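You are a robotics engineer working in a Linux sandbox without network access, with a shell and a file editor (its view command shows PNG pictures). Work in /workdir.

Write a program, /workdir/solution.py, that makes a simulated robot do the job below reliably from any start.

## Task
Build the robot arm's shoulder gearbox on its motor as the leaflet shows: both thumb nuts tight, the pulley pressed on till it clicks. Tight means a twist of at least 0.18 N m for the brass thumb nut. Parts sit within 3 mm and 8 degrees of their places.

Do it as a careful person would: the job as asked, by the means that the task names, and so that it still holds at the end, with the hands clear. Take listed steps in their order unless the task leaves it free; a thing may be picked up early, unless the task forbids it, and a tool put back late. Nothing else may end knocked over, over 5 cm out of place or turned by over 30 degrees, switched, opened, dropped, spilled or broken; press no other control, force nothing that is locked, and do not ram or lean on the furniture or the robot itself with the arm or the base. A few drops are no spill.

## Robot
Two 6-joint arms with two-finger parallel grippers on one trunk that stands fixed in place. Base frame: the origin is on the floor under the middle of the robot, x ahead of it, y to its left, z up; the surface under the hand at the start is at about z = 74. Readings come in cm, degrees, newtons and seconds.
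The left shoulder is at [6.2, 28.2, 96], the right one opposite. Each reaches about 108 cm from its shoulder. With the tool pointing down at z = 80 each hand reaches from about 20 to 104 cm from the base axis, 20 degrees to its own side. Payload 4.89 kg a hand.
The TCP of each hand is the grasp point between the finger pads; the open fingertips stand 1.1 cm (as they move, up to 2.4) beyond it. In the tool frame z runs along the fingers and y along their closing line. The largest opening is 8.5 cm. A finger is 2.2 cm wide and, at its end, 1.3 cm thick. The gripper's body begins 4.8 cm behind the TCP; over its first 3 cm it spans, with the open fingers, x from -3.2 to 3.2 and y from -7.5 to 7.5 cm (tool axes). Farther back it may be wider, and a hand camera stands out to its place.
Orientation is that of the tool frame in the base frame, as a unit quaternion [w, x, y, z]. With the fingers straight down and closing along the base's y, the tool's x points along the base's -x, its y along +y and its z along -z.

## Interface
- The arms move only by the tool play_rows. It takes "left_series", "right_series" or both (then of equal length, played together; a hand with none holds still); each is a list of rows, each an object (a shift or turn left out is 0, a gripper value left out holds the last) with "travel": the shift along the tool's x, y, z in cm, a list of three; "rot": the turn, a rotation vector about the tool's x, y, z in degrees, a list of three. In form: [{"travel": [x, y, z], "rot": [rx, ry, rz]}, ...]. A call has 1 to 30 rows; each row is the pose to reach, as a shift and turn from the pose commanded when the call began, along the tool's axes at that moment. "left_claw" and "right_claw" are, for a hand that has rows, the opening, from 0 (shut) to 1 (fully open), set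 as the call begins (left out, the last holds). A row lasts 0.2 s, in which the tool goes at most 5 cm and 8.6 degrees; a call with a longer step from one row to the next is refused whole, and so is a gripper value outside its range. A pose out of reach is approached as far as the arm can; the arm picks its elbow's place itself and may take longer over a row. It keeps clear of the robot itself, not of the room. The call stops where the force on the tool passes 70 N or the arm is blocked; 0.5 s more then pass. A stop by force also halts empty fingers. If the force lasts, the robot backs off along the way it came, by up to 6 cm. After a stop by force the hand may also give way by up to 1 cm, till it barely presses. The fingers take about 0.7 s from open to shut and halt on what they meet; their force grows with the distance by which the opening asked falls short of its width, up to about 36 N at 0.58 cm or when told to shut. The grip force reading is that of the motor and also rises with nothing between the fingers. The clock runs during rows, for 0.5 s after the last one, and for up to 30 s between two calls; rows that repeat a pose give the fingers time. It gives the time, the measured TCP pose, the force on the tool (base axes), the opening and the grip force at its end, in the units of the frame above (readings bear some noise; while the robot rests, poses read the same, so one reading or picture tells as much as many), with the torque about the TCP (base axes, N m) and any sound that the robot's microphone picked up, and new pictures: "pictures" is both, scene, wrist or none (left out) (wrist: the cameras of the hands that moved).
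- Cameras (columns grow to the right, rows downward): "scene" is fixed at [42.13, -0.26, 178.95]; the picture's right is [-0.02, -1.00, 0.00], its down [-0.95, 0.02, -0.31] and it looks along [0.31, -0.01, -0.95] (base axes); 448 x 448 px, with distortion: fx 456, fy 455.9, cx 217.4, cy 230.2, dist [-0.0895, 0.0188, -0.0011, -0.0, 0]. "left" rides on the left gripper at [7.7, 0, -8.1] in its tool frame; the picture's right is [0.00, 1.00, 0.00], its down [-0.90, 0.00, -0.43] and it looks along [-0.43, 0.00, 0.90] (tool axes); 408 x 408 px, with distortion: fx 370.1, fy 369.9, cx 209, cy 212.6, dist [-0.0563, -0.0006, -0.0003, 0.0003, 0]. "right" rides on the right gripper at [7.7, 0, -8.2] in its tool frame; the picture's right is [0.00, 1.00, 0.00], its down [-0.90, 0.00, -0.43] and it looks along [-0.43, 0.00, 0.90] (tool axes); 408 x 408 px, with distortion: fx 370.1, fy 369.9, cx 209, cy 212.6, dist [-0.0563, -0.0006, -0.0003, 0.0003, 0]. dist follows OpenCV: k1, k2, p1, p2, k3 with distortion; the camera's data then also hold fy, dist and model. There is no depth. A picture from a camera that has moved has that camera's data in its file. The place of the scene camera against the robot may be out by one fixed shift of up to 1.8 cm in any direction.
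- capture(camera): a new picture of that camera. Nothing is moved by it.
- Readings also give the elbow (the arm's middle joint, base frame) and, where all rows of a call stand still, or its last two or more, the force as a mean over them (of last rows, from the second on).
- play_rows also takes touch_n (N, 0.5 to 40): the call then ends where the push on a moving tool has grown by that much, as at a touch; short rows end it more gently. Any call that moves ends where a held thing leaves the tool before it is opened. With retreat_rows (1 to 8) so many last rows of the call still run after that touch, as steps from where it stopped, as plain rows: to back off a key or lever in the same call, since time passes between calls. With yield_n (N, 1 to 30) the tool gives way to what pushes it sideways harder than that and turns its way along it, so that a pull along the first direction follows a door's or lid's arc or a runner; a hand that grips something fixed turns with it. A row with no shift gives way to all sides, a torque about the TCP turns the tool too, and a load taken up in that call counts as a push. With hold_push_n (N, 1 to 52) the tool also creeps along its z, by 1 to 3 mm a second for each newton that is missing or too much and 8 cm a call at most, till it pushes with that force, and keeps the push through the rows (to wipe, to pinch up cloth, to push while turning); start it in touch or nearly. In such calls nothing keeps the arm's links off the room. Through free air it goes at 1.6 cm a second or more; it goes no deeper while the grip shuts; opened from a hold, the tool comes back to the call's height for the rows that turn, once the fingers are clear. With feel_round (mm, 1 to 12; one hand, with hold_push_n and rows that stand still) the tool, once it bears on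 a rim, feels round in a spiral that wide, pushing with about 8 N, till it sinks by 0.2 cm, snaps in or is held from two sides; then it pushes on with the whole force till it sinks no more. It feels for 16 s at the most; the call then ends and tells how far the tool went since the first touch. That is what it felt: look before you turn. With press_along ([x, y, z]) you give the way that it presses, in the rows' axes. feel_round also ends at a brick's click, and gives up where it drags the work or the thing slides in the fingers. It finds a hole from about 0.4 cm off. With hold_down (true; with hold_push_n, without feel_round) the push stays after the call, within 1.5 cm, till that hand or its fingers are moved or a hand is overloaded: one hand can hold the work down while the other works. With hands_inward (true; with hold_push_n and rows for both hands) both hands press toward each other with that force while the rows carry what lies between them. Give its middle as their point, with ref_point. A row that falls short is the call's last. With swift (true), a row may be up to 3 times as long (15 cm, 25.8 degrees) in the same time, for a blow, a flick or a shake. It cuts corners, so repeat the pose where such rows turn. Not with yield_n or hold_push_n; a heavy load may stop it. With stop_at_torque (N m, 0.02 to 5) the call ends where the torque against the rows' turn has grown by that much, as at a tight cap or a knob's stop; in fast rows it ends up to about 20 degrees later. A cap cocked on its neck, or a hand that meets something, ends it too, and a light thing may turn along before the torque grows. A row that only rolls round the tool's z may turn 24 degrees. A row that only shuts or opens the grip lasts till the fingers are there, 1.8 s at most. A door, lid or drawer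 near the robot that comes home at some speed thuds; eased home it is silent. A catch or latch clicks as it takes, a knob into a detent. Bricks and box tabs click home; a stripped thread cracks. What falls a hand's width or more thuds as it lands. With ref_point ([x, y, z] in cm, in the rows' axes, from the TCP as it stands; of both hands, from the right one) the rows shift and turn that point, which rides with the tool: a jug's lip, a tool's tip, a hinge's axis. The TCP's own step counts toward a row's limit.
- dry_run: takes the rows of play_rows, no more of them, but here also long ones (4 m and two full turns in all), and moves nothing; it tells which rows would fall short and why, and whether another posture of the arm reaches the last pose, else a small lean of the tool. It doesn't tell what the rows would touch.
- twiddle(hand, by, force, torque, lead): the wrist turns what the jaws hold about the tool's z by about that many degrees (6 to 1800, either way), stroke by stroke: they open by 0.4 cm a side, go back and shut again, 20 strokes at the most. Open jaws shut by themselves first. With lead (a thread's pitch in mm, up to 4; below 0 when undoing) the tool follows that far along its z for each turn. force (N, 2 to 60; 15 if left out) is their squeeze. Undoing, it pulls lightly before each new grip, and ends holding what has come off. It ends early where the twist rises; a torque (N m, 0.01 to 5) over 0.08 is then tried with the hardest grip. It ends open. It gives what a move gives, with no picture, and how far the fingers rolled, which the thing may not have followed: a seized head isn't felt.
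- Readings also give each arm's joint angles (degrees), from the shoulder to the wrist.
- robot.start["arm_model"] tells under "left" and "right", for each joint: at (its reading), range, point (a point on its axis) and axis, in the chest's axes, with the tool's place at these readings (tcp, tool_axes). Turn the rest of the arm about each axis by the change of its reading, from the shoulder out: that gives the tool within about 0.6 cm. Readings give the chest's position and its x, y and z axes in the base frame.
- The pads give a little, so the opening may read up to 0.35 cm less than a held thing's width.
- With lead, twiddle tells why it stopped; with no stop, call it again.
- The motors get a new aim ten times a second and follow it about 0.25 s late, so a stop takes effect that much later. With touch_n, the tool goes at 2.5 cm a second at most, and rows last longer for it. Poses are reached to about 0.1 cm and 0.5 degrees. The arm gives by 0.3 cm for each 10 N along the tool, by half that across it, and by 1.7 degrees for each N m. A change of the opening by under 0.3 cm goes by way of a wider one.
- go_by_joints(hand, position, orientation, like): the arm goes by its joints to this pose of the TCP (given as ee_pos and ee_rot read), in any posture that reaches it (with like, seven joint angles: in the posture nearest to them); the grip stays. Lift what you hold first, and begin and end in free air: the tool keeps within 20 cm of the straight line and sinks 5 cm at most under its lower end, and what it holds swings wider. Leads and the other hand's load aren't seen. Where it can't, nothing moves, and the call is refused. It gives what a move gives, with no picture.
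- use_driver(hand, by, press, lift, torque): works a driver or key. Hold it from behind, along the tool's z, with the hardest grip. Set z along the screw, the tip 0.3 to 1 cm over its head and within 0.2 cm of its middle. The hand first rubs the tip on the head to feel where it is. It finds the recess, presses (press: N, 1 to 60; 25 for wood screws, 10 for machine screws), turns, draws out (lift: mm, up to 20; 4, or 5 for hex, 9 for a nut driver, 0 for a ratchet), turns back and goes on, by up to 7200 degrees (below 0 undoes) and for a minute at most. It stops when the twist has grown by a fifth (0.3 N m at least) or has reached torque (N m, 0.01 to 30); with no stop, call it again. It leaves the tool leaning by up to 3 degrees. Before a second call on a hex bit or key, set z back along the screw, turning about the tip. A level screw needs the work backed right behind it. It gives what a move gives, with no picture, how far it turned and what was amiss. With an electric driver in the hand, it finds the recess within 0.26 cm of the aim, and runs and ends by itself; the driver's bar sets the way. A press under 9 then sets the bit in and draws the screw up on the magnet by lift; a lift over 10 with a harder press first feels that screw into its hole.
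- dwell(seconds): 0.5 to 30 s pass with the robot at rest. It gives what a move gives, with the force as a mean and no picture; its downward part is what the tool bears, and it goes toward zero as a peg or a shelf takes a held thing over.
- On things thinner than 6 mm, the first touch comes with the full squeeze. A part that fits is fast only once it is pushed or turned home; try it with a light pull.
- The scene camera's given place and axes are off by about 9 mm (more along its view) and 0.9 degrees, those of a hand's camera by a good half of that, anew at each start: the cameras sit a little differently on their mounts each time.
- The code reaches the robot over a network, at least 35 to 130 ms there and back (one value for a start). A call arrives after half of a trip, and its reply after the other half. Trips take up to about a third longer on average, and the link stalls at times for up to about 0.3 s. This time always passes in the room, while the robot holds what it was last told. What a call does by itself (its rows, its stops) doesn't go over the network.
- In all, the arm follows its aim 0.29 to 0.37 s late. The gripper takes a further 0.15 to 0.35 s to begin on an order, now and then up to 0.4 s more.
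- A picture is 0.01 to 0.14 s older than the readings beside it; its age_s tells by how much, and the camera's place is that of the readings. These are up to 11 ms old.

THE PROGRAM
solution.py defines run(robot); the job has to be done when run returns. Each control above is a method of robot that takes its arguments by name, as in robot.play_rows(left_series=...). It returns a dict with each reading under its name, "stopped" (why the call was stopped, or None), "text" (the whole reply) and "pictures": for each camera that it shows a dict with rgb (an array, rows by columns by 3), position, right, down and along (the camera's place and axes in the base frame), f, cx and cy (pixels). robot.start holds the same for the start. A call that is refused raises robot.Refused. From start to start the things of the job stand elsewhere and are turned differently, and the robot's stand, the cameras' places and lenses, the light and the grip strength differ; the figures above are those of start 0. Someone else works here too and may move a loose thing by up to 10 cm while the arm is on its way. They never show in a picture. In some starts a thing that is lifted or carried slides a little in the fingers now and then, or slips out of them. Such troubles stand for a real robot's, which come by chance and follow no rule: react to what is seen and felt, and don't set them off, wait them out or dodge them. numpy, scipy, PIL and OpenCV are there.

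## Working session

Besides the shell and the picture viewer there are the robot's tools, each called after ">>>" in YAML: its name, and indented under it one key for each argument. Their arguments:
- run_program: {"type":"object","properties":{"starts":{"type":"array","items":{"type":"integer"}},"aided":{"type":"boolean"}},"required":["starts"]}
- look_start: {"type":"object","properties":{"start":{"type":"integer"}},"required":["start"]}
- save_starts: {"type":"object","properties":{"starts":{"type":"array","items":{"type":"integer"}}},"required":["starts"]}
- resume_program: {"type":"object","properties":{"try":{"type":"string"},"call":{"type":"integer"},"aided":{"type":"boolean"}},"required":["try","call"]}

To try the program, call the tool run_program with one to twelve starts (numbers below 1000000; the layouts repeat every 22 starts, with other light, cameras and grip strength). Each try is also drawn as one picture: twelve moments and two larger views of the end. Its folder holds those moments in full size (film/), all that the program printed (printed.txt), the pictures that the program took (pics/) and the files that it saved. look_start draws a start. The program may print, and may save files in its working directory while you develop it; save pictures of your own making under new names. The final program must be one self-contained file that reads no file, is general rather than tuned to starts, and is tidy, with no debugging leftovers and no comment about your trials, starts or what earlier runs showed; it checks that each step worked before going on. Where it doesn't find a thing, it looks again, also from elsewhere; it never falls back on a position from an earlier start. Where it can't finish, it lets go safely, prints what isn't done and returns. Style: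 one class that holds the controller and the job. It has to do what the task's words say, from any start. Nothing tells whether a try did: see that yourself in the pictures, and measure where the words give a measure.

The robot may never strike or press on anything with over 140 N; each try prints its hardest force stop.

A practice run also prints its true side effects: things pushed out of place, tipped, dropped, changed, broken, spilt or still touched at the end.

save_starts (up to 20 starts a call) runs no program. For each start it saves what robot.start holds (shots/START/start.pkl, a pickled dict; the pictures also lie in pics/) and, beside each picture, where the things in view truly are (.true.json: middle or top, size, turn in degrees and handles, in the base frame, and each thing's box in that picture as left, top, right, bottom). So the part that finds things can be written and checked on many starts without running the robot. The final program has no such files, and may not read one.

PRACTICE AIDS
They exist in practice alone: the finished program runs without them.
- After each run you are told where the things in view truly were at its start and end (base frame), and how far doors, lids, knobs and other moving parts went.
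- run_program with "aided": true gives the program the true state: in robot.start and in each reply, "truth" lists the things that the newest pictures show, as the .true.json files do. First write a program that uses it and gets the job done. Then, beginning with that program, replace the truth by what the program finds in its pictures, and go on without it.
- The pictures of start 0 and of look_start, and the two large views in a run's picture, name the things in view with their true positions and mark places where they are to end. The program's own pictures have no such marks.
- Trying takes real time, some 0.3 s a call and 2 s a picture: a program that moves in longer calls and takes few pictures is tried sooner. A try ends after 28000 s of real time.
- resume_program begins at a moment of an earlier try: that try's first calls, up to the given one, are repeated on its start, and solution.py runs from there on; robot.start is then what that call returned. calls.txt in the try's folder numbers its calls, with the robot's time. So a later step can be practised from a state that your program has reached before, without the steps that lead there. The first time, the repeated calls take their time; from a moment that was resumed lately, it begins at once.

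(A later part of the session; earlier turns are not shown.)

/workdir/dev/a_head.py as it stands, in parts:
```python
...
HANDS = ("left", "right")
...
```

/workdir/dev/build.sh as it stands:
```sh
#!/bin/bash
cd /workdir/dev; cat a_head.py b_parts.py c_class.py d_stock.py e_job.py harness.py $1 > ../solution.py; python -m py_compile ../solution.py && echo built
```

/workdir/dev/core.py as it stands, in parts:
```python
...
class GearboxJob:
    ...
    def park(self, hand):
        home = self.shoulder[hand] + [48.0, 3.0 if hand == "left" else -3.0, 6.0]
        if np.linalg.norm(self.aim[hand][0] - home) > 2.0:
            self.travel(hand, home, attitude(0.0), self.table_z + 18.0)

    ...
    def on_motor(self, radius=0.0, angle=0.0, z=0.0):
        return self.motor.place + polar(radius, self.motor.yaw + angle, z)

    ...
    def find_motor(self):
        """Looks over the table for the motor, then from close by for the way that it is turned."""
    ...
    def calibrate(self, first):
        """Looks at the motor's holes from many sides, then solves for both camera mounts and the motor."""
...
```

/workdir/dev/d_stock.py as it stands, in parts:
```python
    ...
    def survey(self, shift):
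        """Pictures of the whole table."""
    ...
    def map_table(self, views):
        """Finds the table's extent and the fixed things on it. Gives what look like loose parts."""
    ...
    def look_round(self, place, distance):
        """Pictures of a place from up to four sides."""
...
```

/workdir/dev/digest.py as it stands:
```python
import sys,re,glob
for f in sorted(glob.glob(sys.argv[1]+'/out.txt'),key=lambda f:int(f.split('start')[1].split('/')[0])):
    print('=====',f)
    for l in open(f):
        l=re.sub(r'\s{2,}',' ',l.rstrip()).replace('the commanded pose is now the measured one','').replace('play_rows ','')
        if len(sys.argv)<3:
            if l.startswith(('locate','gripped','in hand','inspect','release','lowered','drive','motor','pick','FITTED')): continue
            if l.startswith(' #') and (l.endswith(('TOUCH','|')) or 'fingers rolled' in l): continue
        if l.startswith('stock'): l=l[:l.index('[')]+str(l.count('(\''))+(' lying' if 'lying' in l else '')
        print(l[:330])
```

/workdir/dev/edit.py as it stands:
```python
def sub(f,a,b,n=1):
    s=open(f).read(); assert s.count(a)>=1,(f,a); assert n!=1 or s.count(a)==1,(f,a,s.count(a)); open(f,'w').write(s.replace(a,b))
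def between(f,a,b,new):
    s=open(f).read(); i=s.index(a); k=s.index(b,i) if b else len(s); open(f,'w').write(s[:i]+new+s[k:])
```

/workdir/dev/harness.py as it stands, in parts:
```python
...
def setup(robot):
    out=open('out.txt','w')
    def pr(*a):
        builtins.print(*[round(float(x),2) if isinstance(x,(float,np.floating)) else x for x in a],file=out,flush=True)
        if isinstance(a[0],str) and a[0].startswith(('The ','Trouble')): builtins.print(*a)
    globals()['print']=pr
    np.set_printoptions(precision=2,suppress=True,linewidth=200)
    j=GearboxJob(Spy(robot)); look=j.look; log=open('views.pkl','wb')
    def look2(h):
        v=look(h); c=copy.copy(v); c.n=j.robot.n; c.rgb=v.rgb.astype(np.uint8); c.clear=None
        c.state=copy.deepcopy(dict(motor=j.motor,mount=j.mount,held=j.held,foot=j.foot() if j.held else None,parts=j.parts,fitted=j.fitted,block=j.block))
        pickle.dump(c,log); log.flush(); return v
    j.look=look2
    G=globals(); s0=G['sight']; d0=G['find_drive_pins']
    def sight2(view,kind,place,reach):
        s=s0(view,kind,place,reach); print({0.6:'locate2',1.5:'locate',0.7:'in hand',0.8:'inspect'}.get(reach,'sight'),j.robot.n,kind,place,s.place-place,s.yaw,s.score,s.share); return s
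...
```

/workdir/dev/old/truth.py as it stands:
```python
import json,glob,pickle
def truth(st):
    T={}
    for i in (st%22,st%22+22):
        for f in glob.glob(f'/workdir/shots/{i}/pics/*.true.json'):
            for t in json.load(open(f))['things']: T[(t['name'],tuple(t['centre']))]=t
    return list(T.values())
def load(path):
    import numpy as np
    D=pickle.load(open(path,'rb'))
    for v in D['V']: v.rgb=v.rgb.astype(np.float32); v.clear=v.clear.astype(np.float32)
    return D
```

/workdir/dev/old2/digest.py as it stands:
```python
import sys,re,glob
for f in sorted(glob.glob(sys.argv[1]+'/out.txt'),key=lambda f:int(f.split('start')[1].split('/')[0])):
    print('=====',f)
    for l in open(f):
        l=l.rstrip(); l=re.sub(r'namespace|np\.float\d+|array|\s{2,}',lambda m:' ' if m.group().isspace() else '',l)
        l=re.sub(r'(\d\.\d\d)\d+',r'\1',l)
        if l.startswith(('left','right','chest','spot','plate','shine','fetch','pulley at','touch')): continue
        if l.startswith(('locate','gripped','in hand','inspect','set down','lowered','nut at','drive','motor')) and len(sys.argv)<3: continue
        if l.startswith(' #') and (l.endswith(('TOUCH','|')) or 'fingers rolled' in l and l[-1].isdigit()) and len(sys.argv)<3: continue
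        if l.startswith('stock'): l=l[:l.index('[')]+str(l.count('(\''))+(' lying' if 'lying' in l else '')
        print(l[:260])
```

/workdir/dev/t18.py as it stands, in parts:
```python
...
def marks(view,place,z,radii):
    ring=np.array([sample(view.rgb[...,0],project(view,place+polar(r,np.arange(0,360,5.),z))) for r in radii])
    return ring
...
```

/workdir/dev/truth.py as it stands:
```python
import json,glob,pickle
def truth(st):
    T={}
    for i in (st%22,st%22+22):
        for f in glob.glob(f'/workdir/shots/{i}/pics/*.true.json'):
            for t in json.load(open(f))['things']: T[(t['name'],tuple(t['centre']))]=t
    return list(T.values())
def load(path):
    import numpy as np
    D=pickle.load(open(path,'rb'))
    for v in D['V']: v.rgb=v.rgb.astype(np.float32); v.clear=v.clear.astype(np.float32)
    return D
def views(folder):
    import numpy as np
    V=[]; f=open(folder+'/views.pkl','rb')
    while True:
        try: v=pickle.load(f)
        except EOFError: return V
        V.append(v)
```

```bash
cd /workdir/dev; python digest.py '../runs/026_start7' all | cut -c1-260 | sed -n '/^CASE 198/,$p' | head -90
```

```text
CASE 198 pulley tilt
TRUE dropped 199 [('white timing pulley', [100.3, 30.1, 0.9], 'tilt', 180, 'yaw', 71.0, 'rel', [-20.0, 14.4])]
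survey 221 {'pin'} 14 [('pin', [68.9, -10.3, 0.0], 0.98)]
locate 224 pin [ 68.9 -10.34 73.98] [-0.03 0.09 0. ] 0.0 1.0 1.0
locate 229 pulley [100.4 30.16 73.98] [-0.03 -0.04 0. ] 60.46 0.66 0.67
locate2 229 inverted pulley [100.37 30.13 73.98] [-0. -0. 0.] 0.0 1.0 1.0
stock 229 set() 15
locate 233 inverted pulley [100.37 30.13 73.98] [ 0. -0.01 0. ] 0.0 0.99 1.0
locate2 233 inverted pulley [100.37 30.12 73.98] [ 0. -0. 0.] 0.0 0.99 1.0
pick 233 438.4 inverted pulley [100.37 30.12 73.98] left 0 [ -0. -40. -0.] 1.56
Trouble the fingers missed the inverted pulley
survey 265 {'pin'} 14 [('pin', [68.9, -10.3, 0.0], 0.98)]
locate 268 pin [ 68.9 -10.34 73.98] [-0. 0.06 0. ] -0.0 1.0 1.0
locate 273 pulley [92.3 34.36 73.98] [-0.07 0.04 0. ] 32.55 0.65 0.66
locate2 273 inverted pulley [92.23 34.4 73.98] [0. 0. 0.] 0.0 0.97 1.0
stock 273 set() 15
locate 277 inverted pulley [92.23 34.4 73.98] [0.01 0. 0. ] -0.0 0.97 1.0
locate2 277 inverted pulley [92.24 34.4 73.98] [0. 0. 0.] -0.0 0.97 1.0
pick 277 522.6 inverted pulley [92.24 34.4 73.98] left 0 [ -0. -40. -0.] 1.9
gripped 286 4.19 [-1.04 0. 3.1 ]
put_aside 286 lying pulley [94.33 34.5 76.76]
 #291 t=547.6 l {'touch_n': 3.0} pos=[93.45, 33.22, 76.79] F=[1.1, -0.1, 0.5] w=4.19 | stopped in row 3 (left hand): TOUCH
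release 291 lying pulley [93.48 31.52 74. ]
put down 293 [('lying pulley', [93.5, 31.5, 0.0], 0.0)]
TRUE put_aside 294 [('white timing pulley', [93.6, 31.6, 2.1], 'tilt', 90, 'yaw', 180.0, 'rel', [-21.6, 7.7])]
search 311 4 [('pulley', [93.5, 31.8, 0.8], 0.51), ('lying pulley', [93.6, 31.6, 0.0], 0.74)]
examine 311 [('lying pulley', [93.5, 31.5, 0.0], 0.0)] -> [('lying pulley', [93.6, 31.6, 0.0], 0.74)] 91.44
pick 311 583.5 lying pulley [93.6 31.58 73.98] left 0 [-88.56 -40. 0. ] 2.51
gripped 321 4.21 [-1.08 -0. 2.24]
put_aside 321 pulley [93.62 30.68 78.06]
 #326 t=619.7 l {'touch_n': 3.0} pos=[93.59, 29.44, 76.29] F=[-0.4, -0.3, -0.1] w=4.21 | stopped in row 3 (left hand): TOUCH
release 326 pulley [93.59 28.42 74.02]
put down 328 [('pulley', [93.6, 28.4, 0.0], 0.0)]
TRUE put_aside 329 [('white timing pulley', [93.5, 28.5, 0.9], 'tilt', 180, 'yaw', -16.0, 'rel', [-18.5, 7.6])]
locate 333 pulley [93.59 28.42 73.98] [-0.02 0.04 0. ] 38.7 0.65 0.67
locate2 333 inverted pulley [93.56 28.46 73.98] [ 0. -0. 0.] 0.0 0.99 1.0
pick 333 631.8 inverted pulley [93.57 28.46 73.98] left 0 [-10. -40. 0.] 1.48
gripped 342 4.18 [-1.09 -0. 3.07]
put_aside 342 lying pulley [95.66 28.11 76.9 ]
 #347 t=659.0 l {'touch_n': 3.0} pos=[93.55, 33.16, 76.77] F=[0.5, 0.1, 1.4] w=4.18 | stopped in row 3 (left hand): TOUCH
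release 347 lying pulley [93.53 31.5 73.97]
put down 349 [('lying pulley', [93.5, 31.5, 0.0], 0.0)]
TRUE put_aside 350 [('white timing pulley', [93.4, 31.5, 2.1], 'tilt', 90, 'yaw', 0.0, 'rel', [-21.5, 7.5])]
search 367 4 [('pulley', [93.3, 31.5, 1.0], 0.52), ('lying pulley', [93.4, 31.6, 0.0], 0.74)]
examine 367 [('lying pulley', [93.5, 31.5, 0.0], 0.0)] -> [('lying pulley', [93.4, 31.6, 0.0], 0.74)] 90.0
pick 367 695.0 lying pulley [93.4 31.56 73.98] left 0 [-90. -40. 0.] 2.51
gripped 377 4.15 [-1.06 -0. 2.21]
put_aside 377 pulley [93.43 30.68 78. ]
 #382 t=731.3 l {'touch_n': 3.0} pos=[93.48, 29.53, 76.33] F=[-0.9, 0.3, 0.4] w=4.15 | stopped in row 3 (left hand): TOUCH
release 382 pulley [93.47 28.53 74.1 ]
put down 384 [('pulley', [93.5, 28.5, 0.0], 0.0)]
TRUE put_aside 385 [('white timing pulley', [93.5, 28.6, 0.9], 'tilt', 180, 'yaw', -100.0, 'rel', [-18.6, 7.6])]
locate 389 pulley [93.47 28.53 73.98] [0.04 0.05 0. ] -5.75 0.65 0.67
locate2 389 inverted pulley [93.5 28.58 73.98] [0. 0. 0.] 0.0 0.97 1.0
pick 389 742.9 inverted pulley [93.5 28.58 73.98] left 0 [-10. -40. 0.] 1.47
gripped 398 4.2 [-1.05 0. 3.09]
put_aside 398 lying pulley [95.64 28.28 76.74]
 #403 t=769.7 l {'touch_n': 3.0} pos=[93.53, 33.22, 76.77] F=[-0.9, 0.3, 1.3] w=4.2 | stopped in row 3 (left hand): TOUCH
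release 403 lying pulley [93.52 31.52 73.99]
put down 405 [('lying pulley', [93.5, 31.5, 0.0], 0.0)]
TRUE put_aside 406 [('white timing pulley', [93.2, 31.5, 2.1], 'tilt', 90, 'yaw', -1.0, 'rel', [-21.5, 7.3])]
search 423 4 [('pulley', [93.1, 31.5, 0.7], 0.51), ('lying pulley', [93.1, 31.5, 0.0], 0.73)]
examine 423 [('lying pulley', [93.5, 31.5, 0.0], 0.0)] -> [('lying pulley', [93.1, 31.5, 0.0], 0.73)] 88.56
pick 423 805.5 lying pulley [93.14 31.52 73.98] left 0 [-91.44 -40. 0. ] 2.51
gripped 433 4.15 [-1.15 0. 2.23]
put_aside 433 pulley [93.1 30.62 78.11]
 #438 t=842.3 l {'touch_n': 3.0} pos=[93.49, 29.49, 76.36] F=[-0.6, 0.0, 0.1] w=4.15 | stopped in row 3 (left hand): TOUCH
release 438 pulley [93.5 28.54 74.04]
put down 440 [('pulley', [93.5, 28.5, 0.0], 0.0)]
TRUE put_aside 441 []
locate 445 pulley [93.5 28.54 73.98] [ 0.05 -0.01 0. ] 60.27 0.65 0.67
locate2 445 inverted pulley [93.55 28.53 73.98] [-0. 0. 0.] 0.0 0.98 1.0
pick 445 854.5 inverted pulley [93.55 28.53 73.98] left 0 [-10. -40. 0.] 1.48
gripped 454 4.19 [-0.99 0. 3.13]
put_aside 454 lying pulley [95.57 28.12 76.82]
 #458 t=880.1 l {'touch_n': 3.0} pos=[93.42, 33.24, 76.76] F=[-0.2, 0.5, 0.2] w=4.19 | stopped in row 3 (left hand): TOUCH
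release 458 lying pulley [93.43 31.48 73.99]
put down 460 [('lying pulley', [93.4, 31.5, 0.0], 0.0)]
TRUE put_aside 461 [('white timing pulley', [93.9, 31.6, 2.1], 'tilt', 86, 'yaw', 14.0, 'rel', [-21.6, 8.0])]
search 478 4 [('pulley', [93.8, 31.7, 0.7], 0.49), ('lying pulley', [93.8, 31.7, 0.0], 0.7)]
examine 478 [('lying pulley', [93.4, 31.5, 0.0], 0.0)] -> [('lying pulley', [93.8, 31.7, 0.0], 0.7)] 92.88
pick 478 915.5 lying pulley [93.81 31.73 73.98] left 0 [-87.12 -40. 0. ] 2.51
gripped 488 4.21 [-1.12 -0. 2.27]
put_aside 488 pulley [93.85 30.83 78.11]
 #493 t=951.4 l {'touch_n': 3.0} pos=[93.44, 29.45, 76.59] F=[1.0, 0.4, 0.4] w=4.21 | stopped in row 3 (left hand): TOUCH
release 493 pulley [93.44 28.42 74.27]
put down 495 [('pulley', [93.4, 28.4, 0.0], 0.0)]
TRUE put_aside 496 [('white timing pulley', [93.4, 28.4, 0.9], 'tilt', 180, 'yaw', 105.0, 'rel', [-18.4, 7.5])]
locate 500 pulley [93.44 28.42 73.98] [-0.01 -0.02 0. ] 49.94 0.65 0.67
locate2 500 inverted pulley [93.42 28.4 73.98] [-0. 0. 0.] 0.0 0.98 1.0
```

```bash
cd /workdir/dev; python - <<'E'
from edit import *
sub('harness.py',"c.rgb=v.rgb.astype(np.uint8); c.clear=None","c.rgb=cv2.imencode('.webp',v.rgb.astype(np.uint8),[cv2.IMWRITE_WEBP_QUALITY,101])[1]; c.clear=None")
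sub('harness.py',"log=open('views.pkl','wb')","log=Record(n=0,f=None)")
sub('harness.py',"        pickle.dump(c,log); log.flush(); return v","""        if log.n%120==0: log.f=open('views%02d.pkl'%(log.n//120),'wb')
        log.n+=1; pickle.dump(c,log.f); log.f.flush(); return v""")
between('truth.py',"def views(folder):",None,'''def views(folder):
    import cv2
    V=[]
    for name in sorted(glob.glob(folder+'/views*.pkl')):
        f=open(name,'rb')
        while True:
            try: v=pickle.load(f)
            except EOFError: break
            if v.rgb.ndim<3: v.rgb=cv2.imdecode(v.rgb,1)
            V.append(v)
    return V
''')
E
python - <<'E'
import cv2,numpy as np,time
a=cv2.imread('/workdir/start0/pics/000_left.png'); t=time.time()
e=cv2.imencode('.webp',a,[cv2.IMWRITE_WEBP_QUALITY,101])[1]; print(len(e),time.time()-t,(cv2.imdecode(e,1)==a).all()); t=time.time()
e=cv2.imencode('.png',a)[1]; print(len(e),time.time()-t)
E
cat > x14.py <<'E'
def experiment(j):
    j.calibrate(j.find_motor()); marks=[j.robot.n]
    for shift in (0.0,5.0,-5.0):
        v=j.survey(shift); marks.append(j.robot.n)
        if shift==0: j.map_table(v)
    j.look_round(j.on_motor(z=-4.0),33.0); marks.append(j.robot.n)
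    j.look_round(j.block.place,27.0); marks.append(j.robot.n)
    print('MARKS',marks)
    for h in HANDS: j.park(h)
E
./build.sh x14.py
```

```text
138942 0.354520320892334 True
214636 0.015588045120239258
built
```

```bash
cd /workdir/dev; python digest.py '../runs/026_start4' all | cut -c1-260 | sed -n '/^CASE/,$p' | head -40; for s in 0 8 10 11; do python digest.py "../runs/026_start$s" all | cut -c1-230 | sed -n '/^CASE/,$p' | grep -vE '^(locate|stock|survey|gripped|put down| #|release|put_aside|search )' ; done
```

```text
CASE 96 cover way
TRUE dropped 97 [('white gearbox cover', [71.5, 2.3, 0.8], 'tilt', 180, 'yaw', 61.0, 'rel', [-7.3, -9.5])]
survey 119 set() 15 []
locate 122 cover [72.16 2.4 73.98] [-0.3 -0.28 0. ] 61.13 0.68 0.64
search 138 4 [('cover', [71.5, 2.3, 1.0], 0.97)]
examine 138 [('cover', [72.2, 2.4, 0.0], 0.68)] -> [('cover', [71.5, 2.3, 1.0], 0.97)] 61.44
stock 138 set() 15
search 155 4 [('cover', [71.5, 2.3, 1.0], 0.97)]
examine 155 [('cover', [71.5, 2.3, 1.0], 0.97)] -> [('cover', [71.5, 2.3, 1.0], 0.97)] 61.44
pick 155 293.7 cover [71.54 2.28 74.98] left 0 [-20. 0. 0.] 3.63
Trouble the fingers missed the cover
survey 185 set() 15 []
search_all 193 {'cover'} [('cover', [72.5, 2.2, -0.1], 0.91), ('cover', [71.5, 3.0, 0.4], 0.83)]
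search 210 4 [('cover', [71.5, 2.3, 1.0], 0.96)]
examine 210 [('cover', [72.5, 2.2, -0.1], 0.91)] -> [('cover', [71.5, 2.3, 1.0], 0.96)] 61.44
stock 210 set() 15
search 227 4 [('cover', [71.6, 2.3, 1.0], 0.97)]
examine 227 [('cover', [71.5, 2.3, 1.0], 0.96)] -> [('cover', [71.6, 2.3, 1.0], 0.97)] 61.44
pick 227 437.6 cover [71.57 2.26 74.98] left 0 [-20. 0. 0.] 3.6
Trouble the fingers missed the cover
survey 257 set() 15 []
search_all 265 {'cover'} [('cover', [72.1, 2.2, 0.5], 0.94), ('cover', [71.5, 2.7, 0.6], 0.83)]
search 282 4 [('cover', [71.5, 2.3, 1.0], 0.97)]
examine 282 [('cover', [72.1, 2.2, 0.5], 0.94)] -> [('cover', [71.5, 2.3, 1.0], 0.97)] 61.44
stock 282 set() 15
search 299 4 [('cover', [71.5, 2.3, 1.0], 0.97)]
examine 299 [('cover', [71.5, 2.3, 1.0], 0.97)] -> [('cover', [71.5, 2.3, 1.0], 0.97)] 61.44
drag 299 [('cover', [71.5, 2.3, 1.0], 0.97)]
 #305 t=607.5 l {'hold_push_n': 3.0} pos=[73.11, 5.2, 77.99] F=[-0.6, -1.6, 2.6] w=0.01 |
dragged 306 [('cover', [72.9, 4.7, 1.0], 0.97)]
TRUE drag 307 [('white gearbox cover', [72.8, 4.7, 0.8], 'tilt', 180, 'yaw', 61.0, 'rel', [-9.7, -8.2])]
search 323 4 [('cover', [72.9, 4.7, 1.1], 0.97)]
examine 323 [('cover', [72.9, 4.7, 1.0], 0.97)] -> [('cover', [72.9, 4.7, 1.1], 0.97)] 61.44
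pick 323 635.6 cover [72.85 4.66 75.08] left 0 [-20. 0. 0.] 3.3
Trouble the fingers missed the cover
survey 353 {'cover'} 14 []
search_all 361 {'cover'} [('cover', [72.9, 4.8, 1.1], 0.94), ('cover', [72.8, 4.6, 1.0], 0.92)]
search 378 4 [('cover', [72.9, 4.7, 1.1], 0.96)]
examine 378 [('cover', [72.9, 4.8, 1.1], 0.94)] -> [('cover', [72.9, 4.7, 1.1], 0.96)] 61.44
stock 378 set() 15
CASE 96 disc way
TRUE dropped 97 [('orange lobed disc', [86.0, 0.7, 1.3], 'tilt', 166, 'yaw', -4.0, 'rel', [9.3, 5.0])]
examine 141 [('disc', [86.0, 0.6, 0.0], 0.51)] -> [('disc', [86.0, 0.8, 0.0], 0.88)] 28.44
examine 163 [('disc', [86.0, 0.8, 0.0], 0.88)] -> [('disc', [86.0, 0.8, 0.0], 0.88)] 27.0
pick 163 299.7 disc [85.95 0.79 74. ] right 3 [-93. 50. 0.] 0.36
TRUE put_aside 179 [('orange lobed disc', [67.5, 25.2, 0.6], 'tilt', 180, 'yaw', 14.0, 'rel', [-15.2, -13.5])]
pick 184 346.8 disc [67.46 25.12 74. ] left 0 [-15.63 0. 0. ] 4.03
in hand 191 disc [67.47 25.15 74. ] [0.01 0. 0. ] 44.4 0.71 0.71
TRUE held 193 [('orange lobed disc', [67.3, 25.1, 2.6], 'tilt', 180, 'yaw', 14.0, 'rel', [-15.1, -13.7])]
foot [67.32 25.08 1.96]
TRUE put_aside 200 [('orange lobed disc', [67.5, 25.5, 0.6], 'tilt', 180, 'yaw', 30.0, 'rel', [-15.5, -13.5])]
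RESULT True disc way 166 198.1
pick 204 373.3 rotor [76.77 45.79 74. ] left 0 [10. 0. 0.] 6.12
in hand 211 rotor [76.77 45.82 74. ] [-0.3 -0.04 0. ] -0.0 0.48 0.48
CASE 218 rotor way
TRUE dropped 219 [('teal output rotor', [80.1, 21.7, 2.8], 'tilt', 0, 'yaw', -14.0, 'rel', [-11.7, -0.9])]
pick 246 457.7 rotor [80.11 21.67 74. ] left 0 [50. 0. 0.] 1.17
in hand 253 rotor [80.11 21.68 74. ] [-0.19 -0.2 0. ] -0.0 0.48 0.44
TRUE held 255 [('teal output rotor', [80.0, 21.6, 4.7], 'tilt', 0, 'yaw', -14.0, 'rel', [-11.6, -1.0])]
foot [79.98 21.56 1.92]
TRUE put_aside 263 [('teal output rotor', [76.5, 30.1, 2.8], 'tilt', 0, 'yaw', -59.0, 'rel', [-20.1, -4.5])]
RESULT True rotor way 0 86.2
pick 267 488.7 cover [97.09 36.31 74. ] left 0 [-0. 0. 0.] 4.44
in hand 274 cover [97.09 36.27 74.01] [-0.02 0.04 0. ] 14.92 0.82 0.53
CASE 281 cover way
TRUE dropped 282 [('white gearbox cover', [89.4, 16.6, 1.5], 'tilt', 6, 'yaw', -2.0, 'rel', [-6.6, 8.4])]
search_all 318 {'cover'} [('cover', [89.2, 16.6, 0.4], 0.93), ('cover', [61.1, 17.7, 3.9], 0.38), ('cover', [61.9, 6.2, 4.2], 0.36)]
examine 334 [('cover', [89.2, 16.6, 0.4], 0.93)] -> [('cover', [89.2, 16.6, 0.6], 0.95)] -2.88
examine 351 [('cover', [89.2, 16.6, 0.6], 0.95)] -> [('cover', [89.2, 16.6, 0.6], 0.95)] -1.44
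pick 351 660.2 cover [89.19 16.62 74.63] left 0 [0. 0. 0.] 1.16
TRUE put_aside 365 [('white gearbox cover', [93.2, 35.9, 0.8], 'tilt', 0, 'yaw', -1.0, 'rel', [-25.9, 12.2])]
pick 369 692.2 cover [93.15 35.9 74. ] left 0 [-0. 0. 0.] 4.44
in hand 376 cover [93.16 35.86 74. ] [-0.01 -0. 0. ] -0.89 0.89 0.64
TRUE held 378 [('white gearbox cover', [93.3, 35.8, 2.7], 'tilt', 0, 'yaw', -1.0, 'rel', [-25.8, 12.3])]
foot [93.26 35.85 1.9 ]
TRUE put_aside 386 [('white gearbox cover', [93.1, 36.0, 0.8], 'tilt', 0, 'yaw', 0.0, 'rel', [-26.0, 12.1])]
RESULT True cover way 6 201.4
pick 390 722.0 nut [68.73 6.19 74. ] left 0 [-20. 0. 0.] 2.85
in hand 397 nut [68.73 6.19 74. ] [-0.01 0. 0. ] 0.0 0.83 0.5
CASE 407 nut tilt
TRUE dropped 408 [('brass thumb nut', [69.4, 4.4, 0.7], 'tilt', 0, 'yaw', -102.0, 'rel', [5.6, -11.6])]
pick 439 811.1 nut [69.44 4.34 74. ] left 0 [-20. 0. 0.] 2.77
in hand 446 nut [69.45 4.37 74.01] [-0.23 0.09 0. ] -0.0 0.86 0.19
TRUE held 448 [('brass thumb nut', [69.4, 4.4, 2.6], 'tilt', 1, 'yaw', -102.0, 'rel', [5.6, -11.6])]
foot [69.48 4.37 1.96]
TRUE put_aside 455 [('brass thumb nut', [69.0, 4.5, 0.7], 'tilt', 0, 'yaw', -102.0, 'rel', [5.5, -12.0])]
RESULT True nut tilt 0 84.0
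DONE 837.4 457
CASE 118 disc way
TRUE dropped 119 [('orange lobed disc', [81.2, -16.8, 0.6], 'tilt', 0, 'yaw', 66.0, 'rel', [11.8, 0.2])]
pick 154 308.8 disc [ 81.21 -16.79 73.99] right 1 [ 95.64 -10. 0. ] 1.05
TRUE put_aside 171 [('orange lobed disc', [85.5, -20.9, 0.6], 'tilt', 0, 'yaw', -30.0, 'rel', [15.9, 4.5])]
pick 175 342.8 disc [ 85.52 -20.88 73.99] right 0 [-0.15 0. 0. ] 2.33
in hand 182 disc [ 85.52 -20.96 73.99] [0.06 0.01 0. ] 0.19 0.78 0.62
TRUE held 184 [('orange lobed disc', [85.5, -21.0, 2.7], 'tilt', 0, 'yaw', -30.0, 'rel', [16.0, 4.5])]
foot [ 85.5 -21.05 2.05]
TRUE put_aside 192 [('orange lobed disc', [85.6, -21.0, 0.6], 'tilt', 0, 'yaw', -29.0, 'rel', [16.0, 4.6])]
RESULT True disc way 0 127.4
pick 196 372.3 nut [ 71.08 -42.4 73.99] right 0 [-10. 0. 0.] 3.98
in hand 203 nut [ 71.1 -42.29 73.99] [0.01 0.03 0. ] -0.0 0.79 0.42
CASE 210 nut way
TRUE dropped 211 [('brass thumb nut', [78.9, -8.6, 7.1], 'tilt', 0, 'yaw', 154.0, 'rel', [3.6, -2.1])]
search_all 251 {'nut'} [('nut', [78.9, -8.5, 6.2], 0.92), ('lying nut', [79.0, -8.5, 6.1], 0.73), ('lying nut', [82.0, -7.9, 3.3], 0.58), ('lying nut', [79.3, -7.9, 5.5], 0.46)]
examine 260 [('nut', [78.9, -8.5, 6.2], 0.92)] -> [('nut', [79.0, -8.6, 6.4], 0.93)] 0.0
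examine 269 [('nut', [79.0, -8.6, 6.4], 0.93)] -> [('nut', [78.9, -8.6, 6.4], 0.92)] 0.0
pick 269 535.2 nut [78.94 -8.56 80.39] right 0 [-70. 0. 0.] 0.95
TRUE put_aside 284 [('brass thumb nut', [94.5, -19.4, 0.7], 'tilt', 0, 'yaw', -131.0, 'rel', [14.4, 13.5])]
pick 288 571.8 nut [ 94.51 -19.41 73.99] right 0 [10. 0. 0.] 3.91
in hand 295 nut [ 94.53 -19.48 73.99] [0.02 0.01 0. ] -0.0 0.83 0.42
TRUE held 297 [('brass thumb nut', [94.6, -19.5, 2.8], 'tilt', 1, 'yaw', -130.0, 'rel', [14.5, 13.6])]
foot [ 94.56 -19.52 2.13]
TRUE put_aside 305 [('brass thumb nut', [94.4, -19.5, 0.7], 'tilt', 0, 'yaw', -130.0, 'rel', [14.5, 13.4])]
RESULT True nut way 0 197.3
pick 309 602.1 bearing [ 90.54 -11.99 73.99] right 0 [20. 0. 0.] 1.03
in hand 316 bearing [ 90.56 -12.05 73.99] [-0.02 0.01 0. ] 0.0 0.2 0.47
CASE 323 bearing way
TRUE dropped 324 [('steel bearing', [83.9, -7.3, 7.0], 'tilt', 0, 'yaw', -150.0, 'rel', [2.3, 2.9])]
search_all 364 {'bearing'} [('bearing', [83.9, -7.3, 6.4], 0.92), ('bearing', [85.2, -18.9, 2.0], 0.39), ('lying bearing', [83.6, -7.2, 5.1], 0.34), ('bearing', [84.7, -19.0, 3.5], 0.27), ('lying bearing', [101.4, -12.8, 0.6], 0.2
examine 373 [('bearing', [83.9, -7.3, 6.4], 0.92)] -> [('bearing', [83.9, -7.3, 6.4], 0.91)] 0.0
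examine 382 [('bearing', [83.9, -7.3, 6.4], 0.91)] -> [('bearing', [83.9, -7.4, 6.4], 0.92)] 0.0
pick 382 762.4 bearing [83.94 -7.37 80.39] right 0 [10. 0. 0.] 1.09
TRUE put_aside 397 [('steel bearing', [67.5, 15.0, 0.6], 'tilt', 0, 'yaw', -120.0, 'rel', [-20.0, -13.5])]
pick 402 803.6 bearing [67.43 15.06 73.99] left 0 [-10. 0. 0.] 4.05
in hand 409 bearing [67.42 14.99 73.99] [-0.02 -0.01 0. ] -0.0 0.73 0.67
TRUE held 411 [('steel bearing', [67.5, 15.1, 2.7], 'tilt', 0, 'yaw', -120.0, 'rel', [-20.1, -13.5])]
foot [67.46 15.04 2.03]
TRUE put_aside 419 [('steel bearing', [67.4, 15.0, 0.6], 'tilt', 0, 'yaw', -119.0, 'rel', [-20.0, -13.6])]
RESULT True bearing way 0 200.7
pick 423 832.5 cover [79.51 14.4 73.99] left 0 [-10. 0. 0.] 4.44
in hand 430 cover [79.51 14.39 73.99] [0.01 0.03 0. ] 29.27 0.59 0.42
CASE 437 cover way
TRUE dropped 438 [('white gearbox cover', [85.0, 4.4, 1.5], 'tilt', 11, 'yaw', 152.0, 'rel', [-9.4, 4.0])]
examine 477 [('pin', [77.5, 3.3, 0.0], 0.79)] -> None None
search_all 491 {'cover'} [('cover', [85.0, 4.3, 0.4], 0.92), ('cover', [85.0, 4.2, 0.8], 0.91), ('cover', [85.1, 4.2, 0.9], 0.9), ('cover', [61.7, -10.7, 5.9], 0.29), ('cover', [92.7, -1.5, 14.9], 0.22)]
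examine 508 [('cover', [85.0, 4.3, 0.4], 0.92)] -> [('cover', [85.1, 4.2, 0.6], 0.92)] 151.44
examine 525 [('cover', [85.1, 4.2, 0.6], 0.92)] -> [('cover', [85.0, 4.2, 0.6], 0.93)] 151.44
drag 525 [('cover', [85.0, 4.2, 0.6], 0.93)]
dragged 533 [('cover', [84.9, 7.0, 0.6], 0.93)]
TRUE drag 534 [('white gearbox cover', [84.9, 7.1, 0.8], 'tilt', 0, 'yaw', 152.0, 'rel', [-12.1, 3.9])]
examine 550 [('cover', [84.9, 7.0, 0.6], 0.93)] -> [('cover', [84.9, 7.2, 0.0], 0.96)] 152.88
pick 550 1091.7 cover [84.86 7.16 73.99] left 0 [-70. 0. 0.] 1.66
TRUE put_aside 565 [('white gearbox cover', [84.1, 15.0, 0.8], 'tilt', 0, 'yaw', -151.0, 'rel', [-20.0, 3.1])]
pick 569 1125.2 cover [84.05 15.05 73.99] left 0 [-10. 0. 0.] 4.44
in hand 576 cover [84.06 15.1 73.99] [-0.02 0.03 0. ] 29.49 0.58 0.45
TRUE held 578 [('white gearbox cover', [84.1, 15.0, 2.7], 'tilt', 0, 'yaw', -150.0, 'rel', [-20.0, 3.1])]
foot [84.09 15.05 1.89]
TRUE put_aside 586 [('white gearbox cover', [84.0, 15.1, 0.8], 'tilt', 0, 'yaw', -149.0, 'rel', [-20.1, 3.0])]
RESULT True cover way 11 291.1
DONE 1154.8 588
CASE 96 bearing way
TRUE dropped 97 [('steel bearing', [81.9, 11.3, 1.6], 'tilt', 0, 'yaw', 39.0, 'rel', [-6.3, -4.1])]
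search_all 130 {'bearing'} [('bearing', [81.9, 11.3, 1.0], 0.91), ('bearing', [81.9, 11.3, 1.0], 0.88), ('bearing', [72.7, 15.3, -0.9], 0.4), ('lying bearing', [81.5, 11.1, 0.8], 0.32), ('bearing', [72.7, 15.1, -0.6], 0.29)]
examine 143 [('bearing', [81.9, 11.3, 1.0], 0.91)] -> [('bearing', [81.9, 11.3, 1.0], 0.83)] 0.0
examine 156 [('bearing', [81.9, 11.3, 1.0], 0.83)] -> [('bearing', [81.8, 11.3, 1.0], 0.85)] 0.0
pick 156 295.6 bearing [81.84 11.35 74.99] left 0 [-30. 0. 0.] 0.76
TRUE put_aside 171 [('steel bearing', [87.4, 19.4, 0.6], 'tilt', 0, 'yaw', 24.0, 'rel', [-14.4, 1.4])]
pick 175 326.8 bearing [87.35 19.42 73.99] left 0 [-40. 0. 0.] 1.5
in hand 182 bearing [87.33 19.4 73.99] [ 0.01 -0.06 0. ] -0.0 0.7 0.78
TRUE held 184 [('steel bearing', [87.3, 19.4, 2.6], 'tilt', 0, 'yaw', 25.0, 'rel', [-14.4, 1.3])]
foot [87.28 19.45 1.93]
TRUE put_aside 192 [('steel bearing', [87.6, 19.5, 0.6], 'tilt', 0, 'yaw', 25.0, 'rel', [-14.5, 1.6])]
RESULT True bearing way 0 183.5
pick 197 358.2 pulley [ 90.38 -29.73 73.99] right 2 [0. 0. 0.] 4.16
TRUE put_aside 211 [('white timing pulley', [77.0, 3.0, 0.9], 'tilt', 0, 'yaw', -91.0, 'rel', [2.0, -9.0])]
pick 216 397.4 pulley [77.02 3.04 73.99] left 0 [-30. 0. 0.] 0.47
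in hand 223 pulley [77.07 3.13 73.99] [ 0.04 -0.06 0. ] 29.41 0.4 0.56
CASE 230 pulley way
TRUE dropped 231 [('white timing pulley', [79.1, 3.5, 1.5], 'tilt', 18, 'yaw', -88.0, 'rel', [1.5, -6.9])]
search_all 263 {'pulley'} [('pulley', [78.9, 3.6, 0.6], 0.89), ('pulley', [78.9, 3.5, 0.4], 0.88), ('lying pulley', [79.2, 3.6, -0.5], 0.86), ('lying pulley', [78.9, 3.4, -0.6], 0.71), ('lying pulley', [76.7, 2.3, 12.3], 0.38), ('
examine 276 [('pulley', [78.9, 3.6, 0.6], 0.89)] -> [('pulley', [78.9, 3.6, 0.5], 0.9)] 2.88
examine 289 [('pulley', [78.9, 3.6, 0.5], 0.9)] -> [('pulley', [78.9, 3.6, 0.5], 0.89)] -12.0
pick 289 551.6 pulley [78.89 3.56 74.54] left 0 [0. 0. 0.] 0.35
TRUE put_aside 302 [('white timing pulley', [95.0, 22.6, 0.9], 'tilt', 0, 'yaw', -96.0, 'rel', [-17.6, 9.0])]
pick 306 582.6 pulley [94.98 22.64 73.99] left 0 [-0. 0. 0.] 4.16
in hand 313 pulley [94.98 22.64 73.99] [ 0.05 -0.03 0. ] 24.29 0.68 0.57
TRUE held 315 [('white timing pulley', [94.9, 22.6, 3.0], 'tilt', 0, 'yaw', -96.0, 'rel', [-17.6, 8.9])]
foot [94.88 22.58 2.06]
TRUE put_aside 322 [('white timing pulley', [95.1, 22.5, 0.9], 'tilt', 0, 'yaw', -105.0, 'rel', [-17.5, 9.1])]
RESULT True pulley way 18 184.6
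pick 326 609.3 rotor [83.3 26.89 73.99] left 0 [-0. 0. 0.] 6.12
in hand 333 rotor [83.31 26.9 73.99] [-0.33 -0.05 0. ] -0.0 0.49 0.46
CASE 343 rotor tilt
TRUE dropped 344 [('teal output rotor', [83.1, 28.2, 2.8], 'tilt', 0, 'yaw', 90.0, 'rel', [-23.2, -2.9])]
pick 371 694.4 rotor [83.12 28.18 73.99] left 0 [-0. 0. 0.] 6.12
in hand 378 rotor [83.13 28.12 73.99] [-0.3 -0.04 0. ] -0.0 0.47 0.42
TRUE held 380 [('teal output rotor', [83.1, 28.1, 4.8], 'tilt', 0, 'yaw', 90.0, 'rel', [-23.1, -2.9])]
foot [83.14 28.14 1.96]
TRUE put_aside 387 [('teal output rotor', [83.0, 27.0, 2.8], 'tilt', 0, 'yaw', 89.0, 'rel', [-22.0, -3.0])]
RESULT True rotor tilt 0 83.0
pick 391 724.2 pin [73.43 6.03 73.99] left 0 [-20. 0. 0.] 3.28
in hand 398 pin [73.44 6.06 73.99] [ 0.05 -0.1 0. ] -0.0 0.97 0.47
CASE 405 pin way
TRUE dropped 406 [('steel ring pin', [68.2, 10.2, 0.6], 'tilt', 90, 'yaw', 165.0, 'rel', [-5.2, -17.8])]
pick 437 809.8 lying pin [68.09 10.29 73.99] left 0 [-105.35 -40. 0. ] 1.25
TRUE put_aside 454 [('steel ring pin', [74.0, 6.1, 1.7], 'tilt', 0, 'yaw', 8.0, 'rel', [-1.1, -12.0])]
pick 458 846.3 pin [73.98 6.07 73.99] left 0 [-20. 0. 0.] 3.51
in hand 465 pin [73.95 6. 73.99] [ 0.06 -0.1 0. ] -0.0 0.96 0.34
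TRUE held 467 [('steel ring pin', [74.1, 6.1, 3.7], 'tilt', 1, 'yaw', 8.0, 'rel', [-1.1, -11.9])]
foot [74.01 6.08 2.02]
TRUE put_aside 475 [('steel ring pin', [74.1, 6.0, 1.7], 'tilt', 0, 'yaw', 8.0, 'rel', [-1.0, -11.9])]
RESULT True pin way 90 121.3
DONE 871.8 477
CASE 99 rotor tilt
TRUE dropped 100 [('teal output rotor', [66.5, 35.6, 2.9], 'tilt', 57, 'yaw', -138.0, 'rel', [-25.6, -14.5])]
search_all 132 {'rotor'} []
search_all 162 {'rotor'} [('leaning rotor', [66.0, 36.5, -0.2], 0.9), ('lying rotor', [68.0, 32.1, -0.2], 0.84), ('rotor', [67.3, 34.4, 0.5], 0.63)]
examine 178 [('leaning rotor', [66.0, 36.5, -0.2], 0.9)] -> [('leaning rotor', [66.0, 36.5, 0.0], 0.89)] 115.44
examine 195 [('leaning rotor', [66.0, 36.5, 0.0], 0.89)] -> [('leaning rotor', [66.1, 36.5, 0.0], 0.88)] 114.0
pick 195 388.7 leaning rotor [66.07 36.49 74. ] left 0 [-66. -23.5 0. ] 5.02
TRUE put_aside 211 [('teal output rotor', [67.4, 36.0, 2.8], 'tilt', 0, 'yaw', -61.0, 'rel', [-26.0, -13.6])]
pick 215 425.3 rotor [67.41 36.01 74. ] left 0 [10. 0. 0.] 6.12
in hand 222 rotor [67.41 36.04 74. ] [-0.29 -0.1 0. ] -0.0 0.49 0.44
TRUE held 224 [('teal output rotor', [67.4, 36.0, 4.7], 'tilt', 0, 'yaw', -61.0, 'rel', [-26.0, -13.6])]
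foot [67.38 36.01 1.99]
TRUE put_aside 232 [('teal output rotor', [67.4, 36.0, 2.8], 'tilt', 0, 'yaw', -61.0, 'rel', [-26.0, -13.6])]
RESULT True rotor tilt 57 277.3
pick 236 458.2 pin [69.69 17.37 74. ] left 0 [-10. 0. 0.] 1.49
in hand 243 pin [69.69 17.39 74. ] [ 0.04 -0. 0. ] 0.0 0.91 0.34
CASE 250 pin way
TRUE dropped 251 [('steel ring pin', [73.9, 16.2, 1.1], 'tilt', 110, 'yaw', -76.0, 'rel', [-6.2, -7.1])]
drag 282 [('lying pin', [74.1, 16.0, 0.0], 0.96)]
dragged 289 [('lying pin', [71.6, 16.1, 0.0], 0.96)]
TRUE drag 290 [('steel ring pin', [73.9, 16.3, 1.1], 'tilt', 110, 'yaw', -75.0, 'rel', [-6.3, -7.1])]
examine 310 [('lying pin', [71.6, 16.1, 0.0], 0.96)] -> [('lying pin', [74.1, 16.4, 0.6], 0.58)] 15.0
pick 310 603.3 lying pin [74.1 16.38 74.62] left 4 [ 15. -20. 0.] 0.29
TRUE put_aside 325 [('steel ring pin', [91.2, 24.3, 0.6], 'tilt', 90, 'yaw', -90.0, 'rel', [-14.3, 10.2])]
pick 329 634.8 lying pin [91.26 24.51 74. ] left 0 [ -0.19 -40. 0. ] 0.75
TRUE put_aside 346 [('steel ring pin', [90.0, 22.5, 1.7], 'tilt', 0, 'yaw', 25.0, 'rel', [-12.5, 9.0])]
pick 350 668.8 pin [89.92 22.45 74. ] left 0 [0. 0. 0.] 4.6
in hand 357 pin [89.92 22.44 74. ] [0.09 0.02 0. ] 0.0 0.9 0.38
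TRUE held 359 [('steel ring pin', [90.0, 22.4, 3.7], 'tilt', 1, 'yaw', 25.0, 'rel', [-12.4, 9.0])]
foot [89.95 22.43 1.99]
TRUE put_aside 367 [('steel ring pin', [90.0, 22.5, 1.7], 'tilt', 0, 'yaw', 25.0, 'rel', [-12.5, 9.0])]
RESULT True pin way 110 210.9
pick 371 696.5 pulley [92.24 1.79 74. ] left 1 [-40. -10. -0.] 2.54
TRUE put_aside 388 [('white timing pulley', [87.0, 42.0, 0.9], 'tilt', 0, 'yaw', 180.0, 'rel', [-32.0, 6.0])]
pick 392 731.6 pulley [86.98 42. 74. ] left 0 [10. 0. 0.] 3.78
in hand 399 pulley [86.98 42.02 74. ] [ 0.04 -0.04 0. ] 0.13 0.62 0.59
CASE 406 pulley way
TRUE dropped 407 [('white timing pulley', [87.6, 15.3, 1.6], 'tilt', 21, 'yaw', -133.0, 'rel', [-5.3, 6.6])]
examine 450 [('pulley', [88.0, 15.3, 0.0], 0.56)] -> [('pulley', [87.8, 15.3, 0.5], 0.86)] 9.12
examine 467 [('pulley', [87.8, 15.3, 0.5], 0.86)] -> [('pulley', [87.8, 15.3, 0.5], 0.86)] 6.0
pick 467 871.5 pulley [87.79 15.3 74.5 ] left 0 [-0. 0. 0.] 0.1
TRUE put_aside 480 [('white timing pulley', [87.0, 42.0, 0.9], 'tilt', 0, 'yaw', -125.0, 'rel', [-32.0, 6.0])]
pick 484 902.2 pulley [87. 42.02 74. ] left 0 [10. 0. 0.] 3.81
in hand 491 pulley [87. 42.05 74. ] [ 0.05 -0.03 0. ] 54.56 0.61 0.58
TRUE held 493 [('white timing pulley', [87.1, 42.0, 2.9], 'tilt', 0, 'yaw', -125.0, 'rel', [-32.0, 6.1])]
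foot [87.05 42.02 2. ]
TRUE put_aside 500 [('white timing pulley', [87.0, 42.0, 0.9], 'tilt', 0, 'yaw', -120.0, 'rel', [-32.0, 6.0])]
RESULT True pulley way 21 167.0
pick 504 932.3 nut [65.25 3.16 74. ] left 0 [-20. 0. 0.] 1.33
in hand 511 nut [65.23 3.11 74. ] [-0.23 0.07 0. ] 0.0 0.79 0.15
CASE 518 nut way
TRUE dropped 519 [('brass thumb nut', [73.6, 3.8, 0.7], 'tilt', 0, 'yaw', -114.0, 'rel', [6.2, -7.4])]
pick 544 1006.7 nut [73.61 3.75 74. ] right 0 [-0. 0. 0.] 0.68
in hand 551 nut [73.61 3.75 74. ] [0.05 0.02 0. ] 0.0 0.84 0.5
TRUE held 553 [('brass thumb nut', [73.6, 3.8, 2.7], 'tilt', 0, 'yaw', -114.0, 'rel', [6.2, -7.4])]
foot [73.59 3.76 2.02]
TRUE put_aside 560 [('brass thumb nut', [87.1, -18.0, 0.7], 'tilt', 0, 'yaw', -99.0, 'rel', [28.0, 6.1])]
RESULT True nut way 0 77.0
DONE 1037.7 562
```

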